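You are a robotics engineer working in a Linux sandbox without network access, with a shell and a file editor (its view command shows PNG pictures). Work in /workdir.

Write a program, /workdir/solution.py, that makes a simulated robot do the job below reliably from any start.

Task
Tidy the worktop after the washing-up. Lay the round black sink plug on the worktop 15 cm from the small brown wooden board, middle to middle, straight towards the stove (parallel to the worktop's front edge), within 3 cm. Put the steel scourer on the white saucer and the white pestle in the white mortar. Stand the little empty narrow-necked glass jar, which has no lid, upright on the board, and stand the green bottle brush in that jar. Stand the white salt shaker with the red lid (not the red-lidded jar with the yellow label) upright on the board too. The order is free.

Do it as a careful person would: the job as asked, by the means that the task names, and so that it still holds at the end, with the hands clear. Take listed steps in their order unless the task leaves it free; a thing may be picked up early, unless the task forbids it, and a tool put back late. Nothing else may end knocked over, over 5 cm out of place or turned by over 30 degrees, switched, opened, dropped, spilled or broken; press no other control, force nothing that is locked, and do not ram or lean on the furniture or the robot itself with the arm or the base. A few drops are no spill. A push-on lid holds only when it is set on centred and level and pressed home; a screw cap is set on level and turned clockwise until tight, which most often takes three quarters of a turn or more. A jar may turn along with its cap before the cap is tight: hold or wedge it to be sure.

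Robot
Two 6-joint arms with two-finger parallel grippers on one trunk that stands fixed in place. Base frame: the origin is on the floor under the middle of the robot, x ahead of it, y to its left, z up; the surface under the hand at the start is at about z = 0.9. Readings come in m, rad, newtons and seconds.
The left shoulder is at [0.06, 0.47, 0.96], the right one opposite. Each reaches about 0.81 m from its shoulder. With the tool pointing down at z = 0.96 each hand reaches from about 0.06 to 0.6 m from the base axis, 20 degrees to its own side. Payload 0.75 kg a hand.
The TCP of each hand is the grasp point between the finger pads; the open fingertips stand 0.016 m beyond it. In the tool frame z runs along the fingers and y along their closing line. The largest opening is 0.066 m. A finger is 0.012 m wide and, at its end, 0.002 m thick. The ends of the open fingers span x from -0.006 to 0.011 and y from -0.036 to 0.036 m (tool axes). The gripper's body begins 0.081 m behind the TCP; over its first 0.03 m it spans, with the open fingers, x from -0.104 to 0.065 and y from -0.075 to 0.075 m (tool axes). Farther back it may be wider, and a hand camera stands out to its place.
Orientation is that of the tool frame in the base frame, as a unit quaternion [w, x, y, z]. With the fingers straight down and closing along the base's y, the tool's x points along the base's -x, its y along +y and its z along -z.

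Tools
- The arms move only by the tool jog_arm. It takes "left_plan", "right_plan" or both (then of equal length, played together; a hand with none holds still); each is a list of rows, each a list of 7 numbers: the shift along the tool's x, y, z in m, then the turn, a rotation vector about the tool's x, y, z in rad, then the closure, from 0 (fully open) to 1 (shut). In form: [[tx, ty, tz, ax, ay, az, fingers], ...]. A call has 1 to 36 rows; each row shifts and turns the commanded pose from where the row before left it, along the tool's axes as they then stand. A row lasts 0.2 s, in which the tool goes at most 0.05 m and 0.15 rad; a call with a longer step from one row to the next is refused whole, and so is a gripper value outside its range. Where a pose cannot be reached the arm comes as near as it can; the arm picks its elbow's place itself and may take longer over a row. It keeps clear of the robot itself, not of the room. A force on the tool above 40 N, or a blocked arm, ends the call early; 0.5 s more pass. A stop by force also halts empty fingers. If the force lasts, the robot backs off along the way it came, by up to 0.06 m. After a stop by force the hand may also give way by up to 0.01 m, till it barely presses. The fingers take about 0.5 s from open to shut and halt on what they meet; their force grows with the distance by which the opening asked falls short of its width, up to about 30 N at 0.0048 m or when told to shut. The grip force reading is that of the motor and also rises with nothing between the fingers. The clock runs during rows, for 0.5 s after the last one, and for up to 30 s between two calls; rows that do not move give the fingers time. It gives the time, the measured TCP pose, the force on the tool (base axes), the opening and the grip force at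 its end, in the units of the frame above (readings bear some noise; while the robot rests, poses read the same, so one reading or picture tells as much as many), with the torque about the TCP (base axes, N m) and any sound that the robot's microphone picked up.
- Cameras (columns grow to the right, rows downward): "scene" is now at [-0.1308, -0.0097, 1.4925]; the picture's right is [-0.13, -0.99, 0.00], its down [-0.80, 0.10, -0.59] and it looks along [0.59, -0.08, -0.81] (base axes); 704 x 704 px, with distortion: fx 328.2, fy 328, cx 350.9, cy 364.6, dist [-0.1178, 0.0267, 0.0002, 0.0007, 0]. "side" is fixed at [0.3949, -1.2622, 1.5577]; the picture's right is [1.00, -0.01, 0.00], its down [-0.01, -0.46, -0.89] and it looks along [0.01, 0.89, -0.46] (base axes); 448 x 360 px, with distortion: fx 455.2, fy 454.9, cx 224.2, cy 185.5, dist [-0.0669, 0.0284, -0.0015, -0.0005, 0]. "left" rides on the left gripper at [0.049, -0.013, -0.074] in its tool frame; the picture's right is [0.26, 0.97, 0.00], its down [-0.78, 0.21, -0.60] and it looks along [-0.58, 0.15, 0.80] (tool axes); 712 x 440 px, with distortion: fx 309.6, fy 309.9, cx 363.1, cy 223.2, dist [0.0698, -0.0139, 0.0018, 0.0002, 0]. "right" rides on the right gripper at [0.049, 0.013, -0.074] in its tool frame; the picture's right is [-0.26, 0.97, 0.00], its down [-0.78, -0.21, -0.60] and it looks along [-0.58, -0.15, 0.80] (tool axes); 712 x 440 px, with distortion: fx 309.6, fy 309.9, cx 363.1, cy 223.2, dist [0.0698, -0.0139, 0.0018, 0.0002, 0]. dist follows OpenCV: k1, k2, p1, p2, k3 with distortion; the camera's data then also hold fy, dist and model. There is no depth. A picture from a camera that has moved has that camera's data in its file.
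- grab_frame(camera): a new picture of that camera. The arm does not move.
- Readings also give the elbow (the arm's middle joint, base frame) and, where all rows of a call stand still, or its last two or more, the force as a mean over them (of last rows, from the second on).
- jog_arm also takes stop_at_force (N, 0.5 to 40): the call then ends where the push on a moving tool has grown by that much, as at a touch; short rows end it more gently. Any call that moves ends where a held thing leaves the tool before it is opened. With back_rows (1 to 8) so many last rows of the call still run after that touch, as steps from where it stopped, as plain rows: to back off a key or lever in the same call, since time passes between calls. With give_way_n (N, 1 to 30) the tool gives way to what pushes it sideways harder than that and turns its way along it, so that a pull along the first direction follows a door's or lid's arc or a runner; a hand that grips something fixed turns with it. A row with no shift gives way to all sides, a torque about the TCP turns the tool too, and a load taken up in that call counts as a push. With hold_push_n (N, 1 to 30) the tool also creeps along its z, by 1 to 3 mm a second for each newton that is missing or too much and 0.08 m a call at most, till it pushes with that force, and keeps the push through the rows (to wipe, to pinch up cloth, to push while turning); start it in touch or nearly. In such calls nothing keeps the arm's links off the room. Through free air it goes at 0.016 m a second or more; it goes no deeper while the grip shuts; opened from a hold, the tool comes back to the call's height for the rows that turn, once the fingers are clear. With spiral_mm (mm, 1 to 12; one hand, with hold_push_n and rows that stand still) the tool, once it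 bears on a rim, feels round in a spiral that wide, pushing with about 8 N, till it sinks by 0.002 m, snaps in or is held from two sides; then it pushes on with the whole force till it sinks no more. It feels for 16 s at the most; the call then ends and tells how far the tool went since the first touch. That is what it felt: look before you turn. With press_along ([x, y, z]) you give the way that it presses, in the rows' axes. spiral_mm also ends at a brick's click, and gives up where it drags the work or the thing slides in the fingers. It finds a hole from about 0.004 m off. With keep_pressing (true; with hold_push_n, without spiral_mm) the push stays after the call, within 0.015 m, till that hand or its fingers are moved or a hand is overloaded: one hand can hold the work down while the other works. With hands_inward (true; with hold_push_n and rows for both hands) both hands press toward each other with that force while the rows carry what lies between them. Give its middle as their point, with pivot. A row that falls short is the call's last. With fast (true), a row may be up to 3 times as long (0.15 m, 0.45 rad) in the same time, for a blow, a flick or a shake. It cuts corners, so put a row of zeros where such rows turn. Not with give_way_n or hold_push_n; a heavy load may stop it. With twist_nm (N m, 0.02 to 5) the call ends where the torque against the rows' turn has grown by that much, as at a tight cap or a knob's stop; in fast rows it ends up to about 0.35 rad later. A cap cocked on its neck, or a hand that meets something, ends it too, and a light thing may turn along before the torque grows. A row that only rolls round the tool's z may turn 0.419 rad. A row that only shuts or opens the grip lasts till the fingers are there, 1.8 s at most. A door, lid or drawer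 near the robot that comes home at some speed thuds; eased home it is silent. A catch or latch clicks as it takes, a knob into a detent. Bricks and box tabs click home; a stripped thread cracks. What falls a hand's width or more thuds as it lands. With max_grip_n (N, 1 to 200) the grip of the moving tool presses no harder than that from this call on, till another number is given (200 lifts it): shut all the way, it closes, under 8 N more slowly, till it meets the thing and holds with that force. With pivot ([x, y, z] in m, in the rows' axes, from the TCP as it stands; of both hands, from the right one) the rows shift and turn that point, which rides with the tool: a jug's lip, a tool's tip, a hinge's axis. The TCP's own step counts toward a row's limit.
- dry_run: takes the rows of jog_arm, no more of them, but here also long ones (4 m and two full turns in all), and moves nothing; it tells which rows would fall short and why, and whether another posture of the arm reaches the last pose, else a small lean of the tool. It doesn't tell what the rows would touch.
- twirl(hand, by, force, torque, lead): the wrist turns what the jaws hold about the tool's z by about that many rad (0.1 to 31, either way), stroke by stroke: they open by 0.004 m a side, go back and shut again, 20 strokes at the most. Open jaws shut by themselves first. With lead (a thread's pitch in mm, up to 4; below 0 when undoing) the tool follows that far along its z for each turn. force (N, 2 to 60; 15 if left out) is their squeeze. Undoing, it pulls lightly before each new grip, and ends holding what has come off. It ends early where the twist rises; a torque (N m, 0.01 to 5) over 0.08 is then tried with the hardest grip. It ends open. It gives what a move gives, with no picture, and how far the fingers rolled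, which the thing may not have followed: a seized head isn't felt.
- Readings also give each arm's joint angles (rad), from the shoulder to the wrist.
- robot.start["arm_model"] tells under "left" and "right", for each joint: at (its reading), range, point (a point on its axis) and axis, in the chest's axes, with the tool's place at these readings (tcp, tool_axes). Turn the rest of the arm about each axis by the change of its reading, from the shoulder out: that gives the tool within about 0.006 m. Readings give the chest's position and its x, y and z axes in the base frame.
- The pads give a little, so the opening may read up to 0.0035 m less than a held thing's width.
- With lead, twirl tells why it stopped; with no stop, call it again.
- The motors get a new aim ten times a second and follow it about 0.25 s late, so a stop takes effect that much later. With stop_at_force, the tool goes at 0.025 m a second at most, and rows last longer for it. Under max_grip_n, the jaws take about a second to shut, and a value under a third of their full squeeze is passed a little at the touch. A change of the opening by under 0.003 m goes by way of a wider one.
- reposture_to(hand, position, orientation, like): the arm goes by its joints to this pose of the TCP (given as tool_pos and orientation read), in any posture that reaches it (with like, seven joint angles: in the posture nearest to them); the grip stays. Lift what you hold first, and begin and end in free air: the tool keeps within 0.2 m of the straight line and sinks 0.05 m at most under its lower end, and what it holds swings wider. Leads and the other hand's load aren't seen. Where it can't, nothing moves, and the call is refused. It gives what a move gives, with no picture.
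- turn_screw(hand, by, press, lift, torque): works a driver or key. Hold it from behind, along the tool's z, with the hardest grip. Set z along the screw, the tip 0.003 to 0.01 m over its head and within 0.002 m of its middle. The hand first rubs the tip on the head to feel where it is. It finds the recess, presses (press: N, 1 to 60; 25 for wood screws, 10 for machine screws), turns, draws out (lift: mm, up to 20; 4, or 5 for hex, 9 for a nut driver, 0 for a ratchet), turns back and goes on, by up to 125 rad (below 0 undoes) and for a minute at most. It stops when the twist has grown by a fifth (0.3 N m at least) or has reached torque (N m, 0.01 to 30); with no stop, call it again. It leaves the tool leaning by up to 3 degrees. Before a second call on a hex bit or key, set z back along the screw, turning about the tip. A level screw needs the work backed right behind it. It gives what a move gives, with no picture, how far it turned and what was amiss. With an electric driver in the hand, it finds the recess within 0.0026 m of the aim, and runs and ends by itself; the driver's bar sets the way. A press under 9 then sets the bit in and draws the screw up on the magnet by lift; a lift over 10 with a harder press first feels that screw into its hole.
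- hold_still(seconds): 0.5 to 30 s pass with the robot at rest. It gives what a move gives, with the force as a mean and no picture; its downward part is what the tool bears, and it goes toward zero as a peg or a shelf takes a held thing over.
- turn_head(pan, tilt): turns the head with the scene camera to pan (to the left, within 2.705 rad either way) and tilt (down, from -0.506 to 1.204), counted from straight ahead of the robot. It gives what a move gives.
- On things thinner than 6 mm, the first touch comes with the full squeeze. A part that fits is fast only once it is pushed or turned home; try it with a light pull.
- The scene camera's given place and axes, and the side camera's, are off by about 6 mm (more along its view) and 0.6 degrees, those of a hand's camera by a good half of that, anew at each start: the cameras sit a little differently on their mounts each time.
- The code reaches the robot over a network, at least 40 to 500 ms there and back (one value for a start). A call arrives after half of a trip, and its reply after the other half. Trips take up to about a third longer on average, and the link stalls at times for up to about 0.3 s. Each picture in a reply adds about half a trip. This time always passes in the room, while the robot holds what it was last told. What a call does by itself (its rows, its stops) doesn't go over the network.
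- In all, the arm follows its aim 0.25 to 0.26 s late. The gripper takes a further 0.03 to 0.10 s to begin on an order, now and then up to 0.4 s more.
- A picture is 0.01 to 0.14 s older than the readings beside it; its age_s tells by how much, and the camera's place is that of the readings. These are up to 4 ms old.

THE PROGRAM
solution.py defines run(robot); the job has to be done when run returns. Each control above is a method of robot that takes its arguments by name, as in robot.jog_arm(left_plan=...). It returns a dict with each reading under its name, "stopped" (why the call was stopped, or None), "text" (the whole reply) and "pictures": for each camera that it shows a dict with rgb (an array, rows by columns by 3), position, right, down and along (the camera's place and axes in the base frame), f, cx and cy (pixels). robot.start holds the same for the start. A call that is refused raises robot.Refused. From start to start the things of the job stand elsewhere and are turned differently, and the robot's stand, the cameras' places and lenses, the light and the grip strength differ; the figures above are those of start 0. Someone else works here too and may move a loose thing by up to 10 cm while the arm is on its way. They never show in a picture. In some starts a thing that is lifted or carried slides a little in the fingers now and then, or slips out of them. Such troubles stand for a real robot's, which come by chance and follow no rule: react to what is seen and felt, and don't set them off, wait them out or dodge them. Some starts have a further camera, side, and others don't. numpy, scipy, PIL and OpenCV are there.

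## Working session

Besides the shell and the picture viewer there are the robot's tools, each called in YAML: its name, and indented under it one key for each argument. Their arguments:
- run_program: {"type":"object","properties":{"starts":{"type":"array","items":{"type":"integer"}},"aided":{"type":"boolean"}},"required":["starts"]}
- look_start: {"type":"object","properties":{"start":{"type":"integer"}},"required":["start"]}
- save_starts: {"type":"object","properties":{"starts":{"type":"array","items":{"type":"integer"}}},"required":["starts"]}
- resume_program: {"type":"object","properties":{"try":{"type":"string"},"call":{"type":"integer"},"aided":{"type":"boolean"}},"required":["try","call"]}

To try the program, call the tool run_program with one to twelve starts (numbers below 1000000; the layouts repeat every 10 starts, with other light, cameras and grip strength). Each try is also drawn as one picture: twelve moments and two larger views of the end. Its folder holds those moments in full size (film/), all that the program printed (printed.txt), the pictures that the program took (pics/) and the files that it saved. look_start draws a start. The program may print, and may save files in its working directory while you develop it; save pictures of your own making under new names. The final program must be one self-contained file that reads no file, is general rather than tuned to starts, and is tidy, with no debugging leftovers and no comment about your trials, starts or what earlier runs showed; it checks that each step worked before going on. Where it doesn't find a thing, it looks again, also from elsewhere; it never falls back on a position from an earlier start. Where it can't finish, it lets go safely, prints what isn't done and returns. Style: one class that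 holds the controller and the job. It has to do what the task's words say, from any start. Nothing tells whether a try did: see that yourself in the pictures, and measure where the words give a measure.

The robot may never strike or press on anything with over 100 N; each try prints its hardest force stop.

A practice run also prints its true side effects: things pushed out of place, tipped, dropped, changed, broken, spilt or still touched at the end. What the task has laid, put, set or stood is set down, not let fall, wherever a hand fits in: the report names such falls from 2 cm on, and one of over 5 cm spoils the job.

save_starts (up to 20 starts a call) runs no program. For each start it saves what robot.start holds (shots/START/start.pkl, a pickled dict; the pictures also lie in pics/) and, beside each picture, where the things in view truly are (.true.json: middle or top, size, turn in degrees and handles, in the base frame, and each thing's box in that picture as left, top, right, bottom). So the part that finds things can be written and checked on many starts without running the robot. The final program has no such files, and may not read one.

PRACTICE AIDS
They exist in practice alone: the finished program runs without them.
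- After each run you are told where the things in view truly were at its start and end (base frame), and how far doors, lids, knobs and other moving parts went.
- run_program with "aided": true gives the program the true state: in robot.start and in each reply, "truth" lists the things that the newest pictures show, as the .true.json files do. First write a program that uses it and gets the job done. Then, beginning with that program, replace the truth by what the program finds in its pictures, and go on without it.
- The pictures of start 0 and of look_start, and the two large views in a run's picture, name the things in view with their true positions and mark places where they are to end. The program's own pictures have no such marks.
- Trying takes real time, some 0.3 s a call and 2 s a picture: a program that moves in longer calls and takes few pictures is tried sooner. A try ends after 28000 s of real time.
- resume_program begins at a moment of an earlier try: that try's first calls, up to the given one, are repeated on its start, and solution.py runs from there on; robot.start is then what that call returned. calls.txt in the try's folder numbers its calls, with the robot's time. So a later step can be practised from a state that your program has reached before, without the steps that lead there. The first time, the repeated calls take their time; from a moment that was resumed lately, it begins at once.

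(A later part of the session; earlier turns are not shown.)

```bash
cd /workdir && cat src/c_vision.py src/c_wfind.py
```

```text
    # ------------------------------------------------------------------ pictures

    @staticmethod
    def project(view, points):
        """Pixel columns and rows of points; those behind or far beside the camera land outside."""
        local = (points - view.position.astype(points.dtype)) @ view.axes.T.astype(points.dtype)
        depth = np.maximum(local[..., 2], 1e-4)
        x, y = local[..., 0] / depth, local[..., 1] / depth
        k1, k2, p1, p2, _ = view.dist
        square = np.minimum(x * x + y * y, 2.5)
        scale = 1 + square * (k1 + k2 * square) + 2 * p1 * y.clip(-2, 2) + 2 * p2 * x.clip(-2, 2)
        return view.fx * (x * scale + p2 * square) + view.cx, view.fy * (y * scale + p1 * square) + view.cy

    def rays(self, view, pixels):
        matrix = np.array([[view.fx, 0, view.cx], [0, view.fy, view.cy], [0, 0, 1]])
        flat = cv2.undistortPoints(np.asarray(pixels, float).reshape(-1, 1, 2), matrix, np.array(view.dist))[:, 0]
        return self.unit(np.c_[flat, np.ones(len(flat))] @ view.axes)

    def on_plane(self, view, pixels, height):
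        rays = self.rays(view, pixels)
        return view.position + rays * ((height - view.position[2]) / np.minimum(rays[:, 2], -1e-3))[:, None]

    @staticmethod
    def sample(image, columns, rows):
        return cv2.remap(image, columns.astype(np.float32), rows.astype(np.float32), cv2.INTER_LINEAR)

    def cover(self, view, points):
        """Blanks the part of the picture that the hull of the points takes up."""
        points = points[self.unit(points - view.position) @ view.axes[2] > 0.3]
        if len(points):
            pixels = np.stack(self.project(view, points), -1)
            cv2.fillConvexPoly(view.free, cv2.convexHull(np.round(pixels).astype(np.int32)), 0)

    def cover_arm(self, view, hand):
        """Blanks what an arm hides in the picture."""
        position, axes = self.pose(hand)
        _, wrist, elbow = self.joints(hand, position, axes)
        balls = self.hand_balls(self.width(hand))
        if hand.load and hand.load.name != "brush":
            balls = np.vstack([balls, self.load_balls(hand.load)])
        centres = np.vstack([position + balls[:, :3] @ axes.T, np.linspace(wrist, elbow, 12),
                             np.linspace(elbow, hand.shoulder, 12)])
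        radii = np.r_[balls[:, 3] + 0.008, np.full(24, 0.04)]
        depths = (centres - view.position) @ view.axes[2]
        ahead = depths > 0.5 * np.linalg.norm(centres - view.position, axis=1)
        for column, row, radius in zip(*self.project(view, centres[ahead]), view.fx * radii[ahead] / depths[ahead]):
            cv2.circle(view.free, (int(column), int(row)), int(radius + 1), 0, -1)

    def grab(self, camera):
        return self.call("grab_frame", camera=camera)["pictures"][camera]

    def look(self, camera):
        return self.make_view(self.grab(camera), self.hands.get(camera))

    def make_view(self, picture, hand=None):
        """A picture with its camera's corrected pose, what the robot hides in it, its edges and colours."""
        axes = Rotation.from_matrix([picture["right"], picture["down"], picture["along"]]).as_matrix()
        view = Record(position=np.array(picture["position"], float), axes=axes, fx=picture["f"],
                      fy=picture.get("fy", picture["f"]), cx=picture["cx"], cy=picture["cy"],
                      dist=[float(k) for k in picture.get("dist", [0] * 5)], rgb=picture["rgb"], background=None)
        view.free = np.ones(view.rgb.shape[:2], np.float32)
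        if hand:
            view.position, view.axes = self.in_tool(view, hand)
            for side in (-1, 1):
                corners = (self.FINGER_CORNERS + (0, self.width(hand) / 2, 0)) * (1, side, 1)
                self.cover(view, np.linspace(corners[:, None], corners[None], 8).reshape(-1, 3))
            view.free = cv2.erode(view.free, np.ones((7, 7)))
            position, axes = self.pose(hand)
            view.position, view.axes = position + axes @ view.position, view.axes @ axes.T
        else:
            view.position += self.scene_offset
        for other in self.hands.values():
            if other is not hand:
                self.cover_arm(view, other)
        view.free[:3] = view.free[-3:] = view.free[:, :3] = view.free[:, -3:] = 0
        self.add_colours(view)
        self.add_edges(view)
        return view

    def in_tool(self, view, hand):
        """A hand camera's place and axes in its tool's frame."""
        position, axes = self.read_pose(hand)
        return axes.T @ (view.position - position) + hand.mount, view.axes @ axes

    def add_colours(self, view):
        """Maps from 0 to 1 of the colours that matter, judged against the white of the worktop."""
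        smooth = cv2.GaussianBlur(view.rgb.astype(np.float32), (0, 0), 0.8) + 6
        rows, columns = np.nonzero(view.free[::8, ::8])
        spots = self.on_plane(view, np.c_[columns, rows] * 8, self.WORKTOP)
        on_top = (np.abs(spots[:, 0] - 0.48) < 0.2) & (np.abs(spots[:, 1]) < 0.42)
        colours = smooth[::8, ::8][rows, columns][on_top if on_top.sum() > 60 else slice(None)]
        low, high = np.percentile(colours.min(1), (45, 85))
        view.white = np.median(colours[(colours.min(1) >= low) & (colours.min(1) <= high)], axis=0)
        red, green, blue = np.moveaxis(np.log(smooth / view.white), -1, 0)
        light = (red + green + blue) / 3
        spread = np.maximum(np.maximum(red, green), blue) - np.minimum(np.minimum(red, green), blue)

        def ramp(value, start, end):
            return np.clip((value - start) / (end - start), 0, 1)

        white = ramp(spread, 0.3, 0.16) * ramp(light, -1.25, -0.8)
        tint = cv2.GaussianBlur(white * np.clip(green - (red + blue) / 2, -0.04, 0.04), (0, 0), 1)
        grey = np.log(view.rgb.mean(2, dtype=np.float32) + 15)
        busy = cv2.GaussianBlur(np.abs(grey - cv2.medianBlur(grey, 5)), (0, 0), 2)
        view.maps = {
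            "white": white,
            "dark": ramp(light, -0.7, -1.2) * ramp(spread, 0.8, 0.5),
            "red": ramp(red - green, 0.15, 0.35) * ramp(blue - green, -0.25, -0.08),
            "yellow": ramp(green - blue, 0.2, 0.45) * ramp(red - green, 0.35, 0.2),
            "brown": ramp(red - green, 0.025, 0.075),
            "green": ramp(green - red, 0.15, 0.4) * ramp(blue - green, 0.1, -0.02),
            "glass": np.clip(tint / 0.025, -1, 1),
            "speckled": ramp(busy, 0.015, 0.05) * ramp(spread, 0.45, 0.3)}

    @staticmethod
    def add_edges(view):
        """Edge directions (as doubled angles, the longer the clearer) at three sharpnesses."""
        image = cv2.GaussianBlur(np.log(view.rgb.astype(np.float32) + 20), (0, 0), 0.7)
        light = image.mean(2, keepdims=True)
        image = light + 0.8 * cv2.GaussianBlur(image - light, (0, 0), 0.8)
        dx, dy = cv2.Scharr(image, -1, 1, 0), cv2.Scharr(image, -1, 0, 1)
        energy = (dx * dx + dy * dy).sum(2)
        direction = np.dstack([(dy * dy - dx * dx).sum(2), -2 * (dx * dy).sum(2)])
        bright = (view.free > 0) & (view.maps["white"] > 0.9)
        noise = 4 * np.percentile(energy[bright if bright.sum() > 500 else view.free > 0], 40) + 0.05
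        soft = sum((cv2.GaussianBlur(slope, (0, 0), 2.2) ** 2).sum(2) for slope in (dx, dy))
        crisp = np.clip((np.sqrt(energy / (soft + 1e-6)) - 1.05) / 0.5, 0, 1)
        weight = (energy + noise) ** -0.5
        energy, direction, noise = energy * weight, direction * (weight * crisp)[..., None], noise ** 0.5
        view.edges = [cv2.GaussianBlur(direction, (0, 0), sharp)
                      / (cv2.GaussianBlur(energy, (0, 0), wide) + floor * noise)[..., None].astype(np.float32)
                      for sharp, wide, floor in ((0.4, 1.3, 0.6), (1.3, 2.2, 0.5), (3.5, 4.5, 0.4))]

    # ------------------------------------------------------------------ matching shapes

    def own_axes(self, view, foot, axis):
        """For round things: the directions towards and across the camera, its distance and height."""
        offset = view.position.astype(np.float32) - foot
        height = (offset * axis).sum(-1, keepdims=True)
        towards = offset - height * axis
        distance = np.linalg.norm(towards, axis=-1, keepdims=True) + 1e-6
        return np.stack([towards / distance, np.cross(axis, towards / distance), axis], 1), distance, height

    def round_outline(self, name, distance, height):
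        """Points, steps along the outline and weights for a round thing, in its own axes."""
        profile = np.array(self.PROFILES[name], np.float32)
        steps = np.diff(profile, axis=0)
        lengths = np.linalg.norm(steps, axis=1)
        normals = np.vstack([(0, -1), steps[:, ::-1] * (1, -1) / lengths[:, None], (0, 1)]).astype(np.float32)
        spacing = (2 * lengths.sum() + 8 * profile[:, 0].max()) / 70
        parts = []
        for start, step, length, (out, up) in zip(profile, steps, lengths, normals[1:]):
            number = int(np.ceil(length / spacing))
            if out > 0.2:
                radius, level = (start + step * ((np.arange(number, dtype=np.float32) + 0.5) / number)[:, None]).T
                cos = (radius - up * (height - level) / out) / distance
                for side in (-1, 1):
                    sin = side * np.sqrt(np.maximum(1 - cos ** 2, 0))
                    parts.append((radius * cos, radius * sin, level, step[0] * cos / number,
                                  step[0] * sin / number, step[1] / number, np.abs(cos) < 1))
        rings = [(*point, below, above) for point, below, above in zip(profile, normals, normals[1:])
                 if below[0] * above[1] - below[1] * above[0] > 0.15]
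        rings += [(*point, None, None) for point in self.INNER_RINGS.get(name, [])]
        for radius, level, below, above in rings:
            number = max(int(2 * np.pi * radius / spacing), 6)
            angle = (np.arange(number, dtype=np.float32) + 0.5) * (2 * np.pi / number)
            cos, sin, arc = np.cos(angle), np.sin(angle), radius * 2 * np.pi / number
            if below is None:
                weight = 0.5 * (height > level) + 0 * cos
            else:
                first, second = (n[0] * (distance * cos - radius) + n[1] * (height - level) > 0 for n in (below, above))
                weight = (first ^ second) + (first & second) * self.CREASES.get(name, 0.0) * (below @ above < 0.5)
            parts.append((radius * cos, radius * sin, level, -arc * sin, arc * cos, 0, weight))
        table = np.concatenate([np.stack(np.broadcast_arrays(*part), -1, dtype=np.float32) for part in parts], 1)
        return table[..., :3], table[..., 3:6], table[..., 6]

    def board_outline(self, camera):
        """Points, steps along the outline and weights for the board with its rounded edges, in its own axes."""
        corners = np.array([(-1, -1, 0), (1, -1, 0), (1, 1, 0), (-1, 1, 0)]) * (self.BOARD / 2 - 0.001)
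        sides = np.roll(corners, -1, 0) - corners
        points = (corners[:, None] + sides[:, None] * np.linspace(0.08, 0.92, 12)[:, None]).reshape(-1, 3)
        steps = np.repeat(sides / 12, 12, axis=0)
        facing = ((camera[:, None] - points) * np.cross(steps, self.UP)).sum(-1) > 0
        points = np.vstack([points + level * self.UP for level in (0.001, self.BOARD[2] - 0.001)])
        return np.float32(points), np.float32(np.vstack([steps, steps])), np.hstack([facing, 1 - 0.4 * facing])

    def edge_match(self, view, points, steps, weight, level):
        """How well picture edges follow outlines (one to a row), and the share of them that is in view."""
        columns, rows = self.project(view, points)
        ahead = self.project(view, points + 0.1 * steps)
        du, dv = ahead[0] - columns, ahead[1] - rows
        length = np.hypot(du, dv) + 1e-6
        edges = self.sample(view.edges[level], columns, rows)
        match = (edges[..., 0] * (du * du - dv * dv) + edges[..., 1] * 2 * du * dv) / length ** 2
        weight = weight * np.minimum(length, 2 * np.median(length[0]) + 0.1)
        seen = weight * self.sample(view.free, columns, rows)
        total = weight.sum(1) + 1e-9
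        return (match.clip(-0.3, 1.3) * seen).sum(1) / (seen.sum(1) + 0.12 * total), seen.sum(1) / total

    def blob_match(self, view, points, weight):
        """How well outlines (one to a row) enclose a speckled patch."""
        middle = points.mean(1, keepdims=True)
        total = 0.0
        for scale, share in ((0.5, 1), (0.75, 1), (0.95, 1), (1.15, -1), (1.35, -1), (1.6, -1)):
            pixels = self.project(view, middle + scale * (points - middle))
            seen = self.sample(view.free, *pixels)
            speckled = self.sample(view.maps["speckled"], *pixels) * seen + 0.3 * (1 - seen)
            total += share * (speckled * weight).sum(1) / (3 * weight.sum(1) + 1)
        return total

    def colour_match(self, view, name, foot, frames):
        """How well the colours on and round a thing agree with it, from 0 to 1."""
        agreement = 1.0
        for colour, least, spread, inside, outside in self.COLOURS[name]:
            values = []
            for spots in (inside, outside):
                radius, height = np.array(spots, np.float32).reshape(-1, 2).T
                ring = np.outer(np.cos(spread), radius), np.outer(np.sin(spread), radius)
                local = np.stack(np.broadcast_arrays(*ring, height), -1)
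                if spots is outside and name in self.TALL:
                    local = np.stack([(0 * radius, side * radius, height) for side in (-1, 1)]).swapaxes(1, 2)
                if not len(spots):
                    values.append(0.0)
                    continue
                points = foot[:, None] + np.float32(local.reshape(-1, 3)) @ frames
                pixels = self.project(view, points)
                seen = self.sample(view.free, *pixels) * (points[..., 0] > self.front + 0.008)
                unseen = 0.5 if spots is inside else 0.0
                coloured = (self.sample(view.maps[colour], *pixels) * seen).sum(1)
                values.append((coloured + 0.3 * unseen) / (seen.sum(1) + 0.3))
            agreement = agreement * (least + (1 - least) * np.clip(values[0] - values[1], 0, 1))
        return agreement

    def match(self, view, name, foot, axis, level):
        """Scores for a thing at many places. The board's axis is its long side."""
        foot, axis = np.float32(foot), np.float32(axis)
        if name == "board":
            frames = np.float32(np.stack([axis, np.cross(self.UP, axis), 0 * axis + self.UP], 1))
        else:
            frames, distance, height = self.own_axes(view, foot, axis)
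        score = self.colour_match(view, name, foot, frames)
        worth = score >= min(0.12, score.max())
        foot, frames = foot[worth], frames[worth]
        if name == "board":
            points, steps, weight = self.board_outline(np.einsum("nij,nj->ni", frames, view.position - foot))
        else:
            points, steps, weight = self.round_outline(name, distance[worth], height[worth])
        points = foot[:, None] + points @ frames
        fit, seen = self.edge_match(view, points, steps @ frames, weight, level)
        if name == "scourer":
            fit = self.blob_match(view, points, weight)
        score[worth] *= fit * np.minimum(seen / 0.25, 1)
        return np.where(worth, score, 0)

    def climb(self, score, row, spread, levels, count=160):
        """Improves a row of numbers by random trials that gather round the best; gives it with its score."""
        elite = max(count // 12, 6)
        weights = np.log(elite + 0.5) - np.log(np.arange(1, elite + 1))
        weights /= weights.sum()
        best, shape = row, np.diag(spread)
        for level in levels:
            draws = self.random.normal(size=(count, len(row)))
            trials = np.vstack([row + draws @ shape, row, best])
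            values = score(trials, level)
            order = np.argsort(-values[:count])[:elite]
            best, row = trials[values.argmax()], weights @ trials[order]
            scatter = (weights * draws[order].T) @ draws[order]
            shape = np.linalg.cholesky(0.75 * scatter + 0.16 * np.eye(len(row))).T @ shape
        return best, float(values.max())

    @staticmethod
    def peaks(values, rows, apart, count):
        """The indices of the highest values whose rows lie apart from each other."""
        order, chosen = np.argsort(-values)[:1500], []
        while len(order) and len(chosen) < count:
            chosen.append(order[0])
            order = order[np.linalg.norm(rows[order] - rows[order[0]], axis=1) > apart]
        return chosen

    # ------------------------------------------------------------------ finding things

    def height_of(self, name):
        return 0.0 if name == "board" else self.PROFILES[name][-1][1]

    def as_row(self, name, thing):
        """A thing as six numbers: its middle and its axis (the board's long side)."""
        axis = thing.long_side if name == "board" else thing.axis
        return np.r_[thing.foot + axis * self.height_of(name) / 2, axis]

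    def as_thing(self, name, row):
        axis = self.unit(row[3:])
        if name == "board":
            return Record(foot=row[:3], axis=self.UP, long_side=axis * (1 if axis[0] > 0 else -1))
        return Record(foot=row[:3] - axis * self.height_of(name) / 2, axis=axis)

    def share(self, view, image, name, rows):
        """The mean of one of the view's maps over the thing, for each row."""
        radius = 0.05 if name == "board" else 0.7 * np.max(self.PROFILES[name], axis=0)[0]
        along = np.linspace(-0.45, 0.45, 6)[:, None] * self.height_of(name) * self.unit(rows[:, None, 3:])
        around = self.turn(self.UP, 2.1 * np.arange(6) + np.arange(6) // 3)[..., 0] * radius
        return self.sample(image, *self.project(view, rows[:, None, :3] + along + around)).mean(1)

    def pool(self, views, name, rows, scores):
        """The mean of scores over the views that show the rows; what few views show counts less."""
        if len(views) == 1:
            return scores[0]
        shares = np.clip([2 * self.share(view, view.free, name, rows) for view in views], 0.05, 1)
        return (0.08 + (shares * scores).sum(0)) / (0.4 + shares.sum(0))

    def rate(self, views, name, rows, blur):
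        """Scores for rows, where the edges may be off by about blur m."""
        if len(rows) > 4000:
            parts = np.array_split(rows, len(rows) // 3000 + 1)
            return np.concatenate([self.rate(views, name, part, blur) for part in parts])
        axis = self.unit(rows[:, 3:])
        foot = rows[:, :3] - axis * self.height_of(name) / 2
        scores = []
        for view in views:
            level = np.digitize(blur * view.fx / np.linalg.norm(foot.mean(0) - view.position), (0.9, 2.8))
            scores.append(self.match(view, name, foot, axis, level))
            if view.background:
                scores[-1] -= self.match(view.background, name, foot, axis, level).clip(0)
                scores[-1] *= np.minimum(2 * self.share(view, view.changed, name, rows), 1)
        return self.pool(views, name, rows, scores)

    def without(self, view, names, margin=0.002):
        """A copy of the view in which the parts that these things take up are left out of all matches."""
        view = Record(**{**vars(view), "free": view.free.copy()})
        for name in names:
            for foot, axis, radius, height in self.cylinders(name, self.things[name]):
                ring = self.turn(axis, np.arange(16) * np.pi / 8) @ self.unit(np.cross(axis, (0.3, 1, 0.1)))
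                points = foot + (radius + margin) * ring + np.linspace(0, height, 6)[:, None, None] * axis
                self.cover(view, points.reshape(-1, 3))
        return view

    @staticmethod
    def against(view, earlier):
        """A copy of the view in which matches count only where, and as far as, it differs from an earlier one."""
        if not earlier:
            return view
        change = cv2.GaussianBlur(np.log((view.rgb + 20.0) / (earlier.rgb + 20.0)), (0, 0), 1.5)
        change = np.linalg.norm(change - np.median(change, axis=(0, 1)), axis=2)
        changed = np.float32(np.maximum(np.clip(change / (np.median(change) + 1e-3) - 1.5, 0, 1), 1 - earlier.free))
        background = Record(**{**vars(earlier), "free": earlier.free * view.free})
        return Record(**{**vars(view), "background": background, "changed": changed})

    def polish(self, views, name, rows, spread, count):
        """Improves the most promising rows; gives them as things with their scores, the best first."""
        level = rows[:, 2].mean()

        def rating(trials, blur):
            off_level = ((trials[:, 2] - level) / spread[2]) ** 2 if spread[2] else 0.0
            return self.rate(views, name, trials, blur) * (1 - 0.02 * off_level)

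        things = []
        for i in self.peaks(rating(rows, 0.004), rows * (1, 1, 1, 0.03, 0.03, 0.03), 0.012, count):
            row, score = self.climb(rating, rows[i], spread, (0.004, 0.002, 0.002, 0.001, 0.001, 0.0007, 0.0007), 90)
            things.append(self.as_thing(name, row))
            things[-1].score = score
        return sorted(things, key=lambda thing: -thing.score)

    def refit(self, views, name, thing, reach, depth=0.0, turning=0.0):
        """The best match of a thing within reach of its place; its height and axis may be in doubt, too."""
        spread = np.array([reach, reach, depth, turning, turning, 0])
        draws = self.random.uniform(-1, 1, (int(100 + 6e5 * reach ** 2 + 3000 * turning), 6))
        rows = self.as_row(name, thing) + np.vstack([0 * draws[:1], draws, -draws]) * spread
        spread = np.minimum(spread, (0.003, 0.003, 1, 0.04, 0.04, 0))
        fits = self.polish(views, name, rows, spread, 1 + 3 * (reach > 0.012))
        return max(fits, key=lambda fit: fit.score * (1 - 0.1 * (np.linalg.norm(fit.foot - thing.foot) / reach) ** 2))

    def trust(self, name, thing):
        """A factor that lowers the score of a match at places where a close look did not bear it out."""
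        return 0.8 ** sum(which == name and np.linalg.norm(place - thing.foot) < 0.025 for which, place in self.doubts)

    def support(self, views, name, thing):
        """How well the views bear a match out, when each may be off by a little."""
        fits = [self.refit([view], name, thing, 0.008) for view in views]
        scores = [[fit.score * max(1 - (np.linalg.norm(fit.foot - thing.foot) / 0.05) ** 2, 0)] for fit in fits]
        return self.pool(views, name, self.as_row(name, thing)[None], scores)[0] * self.trust(name, thing)

    def ground(self, spots):
        """The spots put down on the worktop, or on the board where it lies."""
        board, spots = self.things.get("board"), spots * (1, 1, 0) + self.WORKTOP * self.UP
        if board:
            local = (spots - board.foot) @ np.array([board.long_side, np.cross(self.UP, board.long_side)]).T
            spots[..., 2] += self.BOARD[2] * (np.abs(local) < self.BOARD[:2] / 2).all(-1)
        return spots

    def search(self, views, name, lying=False):
        """The best match of a thing anywhere on the worktop between the sink and the kettle."""
        step = 0.012 if lying else self.SOUGHT[name][1]
        x, y = np.meshgrid(np.arange(0.015, 0.49, step) + self.front, np.arange(-0.62, 0.55, step))
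        spots = np.c_[x.ravel(), y.ravel(), np.full(x.size, self.WORKTOP)]
        if "kettle" in self.things and name != "kettle":
            beside = spots - self.things["kettle"].foot
            spots = spots[((beside[:, 0] < -0.06) | (beside[:, 1] > 0.13)) & (beside[:, 1] < 0.9 - 0.07 * lying)]
        angles = np.arange(0, np.pi * (1 + lying), 0.13)
        axes = np.c_[np.cos(angles), np.sin(angles), 0 * angles] if lying or name == "board" else self.UP[None]
        if name != "board":
            spots = self.ground(spots) + (self.GRIPS[name].width if lying else self.height_of(name)) / 2 * self.UP
        rows = np.c_[np.repeat(spots, len(axes), axis=0), np.tile(axes, (len(spots), 1))]
        turning = 0.04 * (len(axes) > 1)
        things = self.polish(views, name, rows, np.array([0.5 * step, 0.5 * step, 0, turning, turning, 0]), 6)
        for thing in things:
            thing.score = self.support(views, name, thing)
        return max(things, key=lambda thing: thing.score)

    def find_front_edge(self, view):
        """Measures where the white worktop meets its wooden front."""
        x, y = np.meshgrid(np.arange(0.14, 0.42, 0.001), np.arange(-0.6, 0.31, 0.015))
        pixels = self.project(view, np.stack([x, y, 0 * x + self.WORKTOP], -1))
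        white = self.sample(view.maps["white"] - view.maps["brown"], *pixels)
        rise = cv2.filter2D(white, -1, np.repeat([[-0.125, 0.125]], 8, axis=1))
        edge, y = x[0, rise.argmax(1)][rise.max(1) > 0.8], y[rise.max(1) > 0.8, 0]
        if len(y) < 15:
            raise self.Setback("the worktop's front edge is not in view")
        pairs = self.random.integers(len(y), size=(200, 2))
        slopes = np.diff(edge[pairs])[:, 0] / (np.diff(y[pairs])[:, 0] + 1e-9)
        misses = np.abs(edge - edge[pairs[:, :1]] - slopes[:, None] * (y - y[pairs[:, :1]]))
        close = misses[np.minimum(misses, 0.004).sum(1).argmin()] < 0.004
        slope, self.front = np.polyfit(y[close], edge[close], 1)
        self.along_edge = -self.unit(np.array([slope, 1.0, 0.0]))

    def fit_in_vessel(self, view, name):
        """The best match of the brush in the jar, or of the pestle that stands or leans in the mortar."""
        view = self.against(self.without(view, ["jar"] if name == "brush" else []), self.backdrops.get(name))
        standing = Record(foot=self.targets(name)[0][0], axis=self.UP)
        standing.score = self.refit([view], name, standing, 0.03, 0.004, 0.25 * (name == "brush")).score
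        if name == "brush":
            return standing
        outward = self.turn(self.UP, self.random.uniform(0, 2 * np.pi, 3000))[..., 0]
        scatter = self.random.uniform(-0.01, 0.01, outward.shape) * (1, 1, 0)
        rows = np.c_[standing.foot + 0.042 * self.UP + 0.014 * outward + scatter, 1.6 * outward + self.UP]
        leaning = self.polish([view], name, rows, np.array([0.003, 0.003, 0.002, 0.06, 0.06, 0]), 3)[0]
        leaning.foot = standing.foot
        return max(standing, leaning, key=lambda thing: thing.score)

    def recheck(self, view, name):
        """The match of a thing near its known place, or None if it is hidden."""
        thing = self.things[name]
        if name in self.IN_VESSELS and self.is_home(name):
            return self.fit_in_vessel(view, name)
        view = self.without(view, [other for other in self.things if other not in (name, *self.BASES)
                                   and (name in self.BASES or self.things[other].foot[0] < thing.foot[0])])
        if self.share(view, view.free, name, self.as_row(name, thing)[None])[0] < 0.3:
            return None
        reach = 0.11 if name == "board" else 0.02
        found = self.refit([view], name, thing, reach, turning=0.03 * (name == "board" or thing.axis[2] < 0.7))
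        found.score *= self.trust(name, found) * (np.linalg.norm(found.foot - thing.foot) < reach + 0.012)
        return found

    def find_anew(self, views, name, unsure=()):
        """The best match of a thing among the other known things; the first view is the scene camera's.

        What matches just as well in a picture from when the thing was elsewhere does not count.
        """
        matches = []
        if name in self.IN_VESSELS and name in self.backdrops and self.HOSTS[name] in self.things:
            matches.append(self.fit_in_vessel(views[0], name))
        others = [other for other in self.things if other not in (name, "board", *unsure)
                  and (other != "saucer" or name != "scourer")]
        views = [self.without(view, others, 0.002 if view is views[0] else 0.006) for view in views]
        views[0] = self.against(views[0], self.backdrops.get(name, self.background))
        matches.append(self.search(views, name, lying=name == "brush"))
        if name in self.disturbed and name in self.TALL and name != "brush":
            matches.append(self.search(views, name, lying=True))
            matches[-1].score *= 0.85
        return max(matches, key=lambda thing: thing.score)

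    def take_stock(self, views):
        """Confirms each thing that no hand holds at its known place, or else finds it anew or forgets it."""
        held = [hand.load.name for hand in self.hands.values() if hand.load]
        unsure = {}
        for name in (name for name in self.SOUGHT if name not in held):
            known = self.things.get(name)
            there = self.recheck(views[0], name) if known else Record(score=0.0)
            if known and there and there.score > max(self.SOUGHT[name][0], 0.75 * known.score):
                self.things[name] = there
            elif there:
                unsure[name] = there.score
        for name in list(unsure):
            least, score = self.SOUGHT[name][0], unsure.pop(name)
            found = self.find_anew(views, name, unsure)
            lost = name in self.disturbed and name not in self.things and len(views) == 1
            if found.score > max(0.5 * least if lost else least, 1.3 * score):
                self.things[name] = found
            elif score > 0.5 * least:
                self.things[name].score = score
            else:
                self.things.pop(name, None)
```

```bash
cd /workdir && cat src/c_xcalib.py src/d_plan.py
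```

```text
    # ------------------------------------------------------------------ calibration

    def fingertip_rating(self, hand, view):
        """A function that rates shifts of the hand's camera by the dark fingertips' outline in the view."""
        position, axes = self.pose(hand)
        light = cv2.GaussianBlur(np.log(view.rgb.mean(2, dtype=np.float32) + 20), (0, 0), 0.8)
        edges = self.FINGERTIP_EDGES + (0, self.width(hand) / 2, 0)
        edges = np.vstack([edges, edges[:, ::-1] * (1, -1, 1)])
        points = np.linspace(edges[:, 0], edges[:, 1], 12)[1:-1].reshape(-1, 3)
        steps = np.tile(edges[:, 1] - edges[:, 0], (10, 1))

        def rating(shifts, level):
            pixels, ahead = (np.array(self.project(view, position + (spots - shifts[:, None]) @ axes.T))
                             for spots in (points, points + 0.01 * steps))
            outward = (ahead - pixels)[::-1] / np.linalg.norm(ahead - pixels, axis=0) * (1.2, 3, 8)[level]
            outward[1] *= -1
            return np.tanh(self.sample(light, *(pixels + outward)) - self.sample(light, *(pixels - outward))).mean(1)

        return rating

    def measure_mount(self, hand, ratings):
        """Finds how far the hand's camera sits from where it should."""
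        fits = [self.climb(lambda shifts, level: sum(rating(shifts, level) for rating in ratings), np.zeros(3),
                           (0.004, 0.004, 0.004), (2, 2, 2, 1, 1, 1, 1, 0, 0, 0), 200) for _ in range(3)]
        hand.mount = hand.mount + max(fits, key=lambda fit: fit[1])[0]

    def measure_wrist(self, hand, view):
        """Finds the errors of the wrist's joints by the board; gives how far from its place the hand sees it."""
        board = self.things["board"]
        position, axes = self.pose(hand)
        frame = np.array([board.long_side, np.cross(self.UP, board.long_side), self.UP])
        points, steps, weight = self.board_outline((view.position - board.foot)[None] @ frame.T)
        spread = np.array([0.012, 0.012, 0.004, 0.04, 0.04, 0.04])

        def rating(rows, level):
            back = self.twist(hand, position, axes, rows[:, 3:])
            outline = position + (board.foot + points @ frame + rows[:, None, :3] - position) @ back
            return (self.edge_match(view, np.float32(outline), np.float32(steps @ frame @ back), weight, level)[0]
                    - 0.012 * ((rows / spread) ** 2).sum(1))

        fits = [self.climb(rating, np.zeros(6), 0.8 * spread, (2,) * 5 + (1,) * 5 + (0,) * 5, 400) for _ in range(4)]
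        row, score = max(fits, key=lambda fit: fit[1])
        if score < 0.55:
            raise self.Setback(f"the {hand.side} hand does not see the board where it was")
        hand.wrist_errors = hand.wrist_errors + row[3:]
        return row[:3]

    # ------------------------------------------------------------------ planning

    def targets(self, name):
        """The places where the foot of a thing may go, the best first, and the height to bring it in at."""
        if name in ("scourer", "pestle", "brush"):
            host = self.things[self.HOSTS[name]]
            floor, rim = self.FLOORS[self.HOSTS[name]], self.PROFILES[self.HOSTS[name]][-1][1]
            return [host.foot + floor * self.UP], rim - floor + 0.03
        board = self.things["board"]
        if name == "plug":
            return [board.foot + self.PLUG_DISTANCE * self.along_edge], 0.03
        places = [(0.043, 0), (0.043, -0.016), (0.043, 0.016)]
        if self.is_home(self.PARTNERS[name]):
            places += [(lengthwise, sideways) for lengthwise in (0.054, -0.054) for sideways in (-0.028, 0, 0.028)]
        frame = np.array([board.long_side * (1 if name == "shaker" else -1), np.cross(self.UP, board.long_side)])
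        return list(board.foot + self.BOARD[2] * self.UP + places @ frame), 0.03

    def strain(self, angles, gap):
        """The cost of a series of poses: little room, a stretched arm, a wrist twisted or near its dead point."""
        least = gap.min(-1)
        cost = ((np.maximum(0.03 - least, 0) / 0.015) ** 2 + 4 * np.maximum(0.9 - angles[..., 2].min(-1), 0)
                + 3 * np.maximum(np.abs(angles[..., 3]).max(-1) - 1.05, 0)
                + 5 * np.maximum(0.22 - np.abs(angles[..., 4]).min(-1), 0))
        return np.where((least < -0.002 - self.leeway()) | (np.ptp(angles[..., 3], axis=-1) > 0.9), np.inf, cost)

    def lifted(self, hand, position, axes):
        """Where a gripped thing is raised to. A stretched arm also draws back, as its force reading runs high."""
        stretch = np.clip(1.1 - self.joints(hand, position, axes)[0][..., 2:3], 0, 0.3)
        return position + self.LIFT * self.UP - 0.06 * stretch * self.unit((position - hand.shoulder) * (1, 1, 0))

    def grasps(self, hand, name):
        """The ways in which this hand can take the thing, the best first."""
        thing, grip = self.things[name], self.GRIPS[name]
        least, best, most = grip.tilts
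        point, depth = thing.foot + grip.height * thing.axis, grip.depth
        if thing.axis[2] > 0.7:
            tilt, swing = map(np.ravel, np.meshgrid(np.arange(least, most + 0.01, 0.1), self.SWINGS))
            axes = self.axes(self.bearing(hand, point) + swing, tilt)
        else:
            tilt, swing = map(np.ravel, np.meshgrid(np.arange(max(least, 1.0), 2.5, 0.1), (-0.2, -0.1, 0, 0.1, 0.2)))
            axes = self.turn(thing.axis, swing) @ self.axes(np.arctan2(*thing.axis[1::-1]), tilt - np.pi / 2)
            depth, swing = max(0.0175 - (point[2] - self.WORKTOP), 0), 4 * swing
        position = point - depth * axes[..., 2]
        way = position[:, None] - np.linspace(0, self.STANDOFF, 5)[:, None] * axes[:, None, :, 2]
        way = np.concatenate([way, self.lifted(hand, position, axes)[:, None]], 1)
        way_axes = np.broadcast_to(axes[:, None], way.shape + (3,))
        cost = self.strain(*self.assess(hand, way, way_axes, grip.opening, skip=[name]))
        cost += np.abs(tilt - best) + np.abs(swing) + self.whim(len(cost), self.failures[name])
        return [Record(cost=cost[i], tilt=tilt[i], position=position[i], axes=axes[i],
                       load=Record(name=name, foot=axes[i].T @ (thing.foot - position[i]), axis=axes[i].T @ thing.axis))
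                for i in np.argsort(cost) if np.isfinite(cost[i])]

    def placing(self, hand, start, load, feet, height, lying=False):
        """The best way for this hand, coming from a pose, to stand or lay its load at one of the places, or None."""
        name, grip = load.name, self.GRIPS[load.name]
        if not len(feet):
            return None
        which, swing = map(np.ravel, np.meshgrid(range(len(feet)), self.SWINGS))
        foot = np.array(feet)[which]
        axes = self.axes(self.bearing(hand, foot) + swing, np.arctan2(-load.axis[0], -load.axis[2]) - lying * np.pi / 2,
                         np.arcsin(load.axis[1]) * (load.axis[0] < -0.5))
        if lying:
            foot += grip.width / 2 * self.UP - self.height_of(name) / 2 * axes @ load.axis
        position = foot - axes @ load.foot
        down = position[:, None] + np.linspace(0, height, 4)[:, None] * self.UP
        away = position[:, None] - np.linspace(0, self.RETREAT, 4)[:, None] * axes[:, None, :, 2]
        way_axes = np.broadcast_to(axes[:, None], down.shape + (3,))
        host = [self.HOSTS[name]] if name == "scourer" else []
        first = self.assess(hand, down, way_axes, grip.width, skip=[name, *host])
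        second = self.assess(hand, away, way_axes, self.release_opening(name), skip=[name, *host])
        cost = self.strain(*(np.concatenate(pair, 1) for pair in zip(first, second)))
        cost += np.abs(swing) + 0.1 * (which > 0) + 2 * (which > 2) + self.whim(len(cost), self.failures[name])
        cost += 0.8 * (first[0][:, -1, 4] * self.joints(hand, *start)[0][4] < 0)
        balls = self.load_balls(load)
        room = self.gap_to_things(position[:, None] + balls[:, :3] @ np.swapaxes(axes, 1, 2), balls[:, 3],
                                  [name, "board", self.HOSTS.get(name)])
        cost[room < 0.006] = np.inf
        i = cost.argmin()
        if np.isfinite(cost[i]):
            return Record(cost=cost[i], foot=foot[i], axis=axes[i] @ load.axis if lying else self.UP, axes=axes[i],
                          height=height, final=False)
        return None

    def release_opening(self, name):
        return min(self.GRIPS[name].width + 0.04, self.FULL_OPENING)

    def carry_plan(self, name, feet, height, lying=False):
        """The best way for one hand to take the thing to one of the places, or None."""
        best = None
        for hand in self.hands.values():
            tried = set()
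            for grasp in self.grasps(hand, name):
                if grasp.tilt in tried or (best and grasp.cost > best.cost):
                    continue
                tried.add(grasp.tilt)
                place = self.placing(hand, (grasp.position, grasp.axes), grasp.load, feet, height, lying)
                if place and (best is None or grasp.cost + place.cost < best.cost):
                    best = Record(cost=grasp.cost + place.cost, name=name, hand=hand, grasp=grasp, place=place)
        return best

    @contextmanager
    def supposing(self, plan):
        """Takes the plan as carried out for the time being."""
        was, self.things[plan.name] = self.things[plan.name], plan.place
        try:
            yield
        finally:
            self.things[plan.name] = was

    def cost_after(self, plan, name):
        """What it would cost to bring a thing home once the plan has been carried out."""
        with self.supposing(plan):
            onward = self.carry_plan(name, *self.targets(name))
        return onward.cost if onward else np.inf

    def hindrance(self, plan, names):
        """How much harder the plan makes it to take the other things."""
        def effort(name):
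            return min((grasp.cost for hand in self.hands.values() for grasp in self.grasps(hand, name)), default=12)

        others = [name for name in names if name != plan.name]
        before = np.maximum([effort(name) for name in others], 1)
        with self.supposing(plan):
            return np.maximum([effort(name) for name in others] - before, 0).sum()

    def free_spots(self, name):
        """Free places on the worktop between the two arms, the roomiest first."""
        spots = np.array([(self.front + x, y, self.WORKTOP) for x in np.arange(0.08, 0.29, 0.04)
                          for y in np.arange(-0.16, 0.161, 0.04)])
        room = self.gap_to_things(spots[:, None] + 0.005 * self.UP, self.GRIPS[name].width / 2, [name])
        spots, room = spots[room > 0.025], room[room > 0.025]
        return spots[np.argsort(np.abs(spots[:, 1]) - 3 * np.minimum(room, 0.07))[:10]]

    def relays(self, name, lying):
        """Plans that put a thing down on a free spot, from where it can be brought home."""
        plans = [self.carry_plan(name, [spot], 0.03, lying) for spot in self.free_spots(name)]
        plans = [plan for plan in plans if plan and np.linalg.norm(plan.place.foot - self.things[name].foot) > 0.04]
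        for plan in plans:
            plan.rank = plan.cost + self.cost_after(plan, name) + 3
        return [plan for plan in plans if np.isfinite(plan.rank)]

    def plan_for(self, name):
        """How to bring a thing home, or else to where it can be taken in a better way."""
        feet, height = self.targets(name)
        choices = [[foot] for foot in feet[:3]] + [feet] * (len(feet) > 3)
        plans = [plan for plan in (self.carry_plan(name, choice, height) for choice in choices) if plan]
        partner = self.PARTNERS.get(name)
        for plan in plans:
            plan.place.final = True
            plan.rank = plan.cost + 0.1 * (plan is not plans[0])
            if partner in self.things and not self.is_home(partner):
                plan.rank += min(self.cost_after(plan, partner), 20)
        if name != "brush" and min((plan.cost for plan in plans), default=np.inf) > 5:
            plans += self.relays(name, lying=False)
        if not plans and self.things[name].axis[2] < 0.7:
            plans = self.relays(name, lying=True)
        return min(plans, key=lambda plan: plan.rank, default=None)

    def next_plan(self, names):
        """The first of the things that can be moved with room to spare, also for the others, or else the easiest."""
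        plans = []
        for plan in filter(None, map(self.plan_for, names)):
            plan.rank = plan.cost + self.hindrance(plan, names)
            if plan.rank < 2.5:
                return plan
            plans.append(plan)
        return min(plans, key=lambda plan: plan.rank, default=None)

    def is_home(self, name):
        thing = self.things.get(name)
        host = self.things.get(self.HOSTS.get(name, "board"))
        if thing is None or host is None:
            return False
        offset = thing.foot - host.foot
        if name == "plug":
            return np.linalg.norm((offset - self.PLUG_DISTANCE * self.along_edge)[:2]) < 0.02
        if name == "brush":
            return np.linalg.norm(offset[:2]) < 0.03 and thing.axis[2] > 0.7
        if name in self.HOSTS:
            return np.linalg.norm(offset[:2]) < {"scourer": 0.035, "pestle": 0.05}[name]
        reach = np.abs([offset @ host.long_side, offset @ np.cross(self.UP, host.long_side)])
        return thing.axis[2] > 0.95 and (reach < self.BOARD[:2] / 2 - 0.016).all()
```

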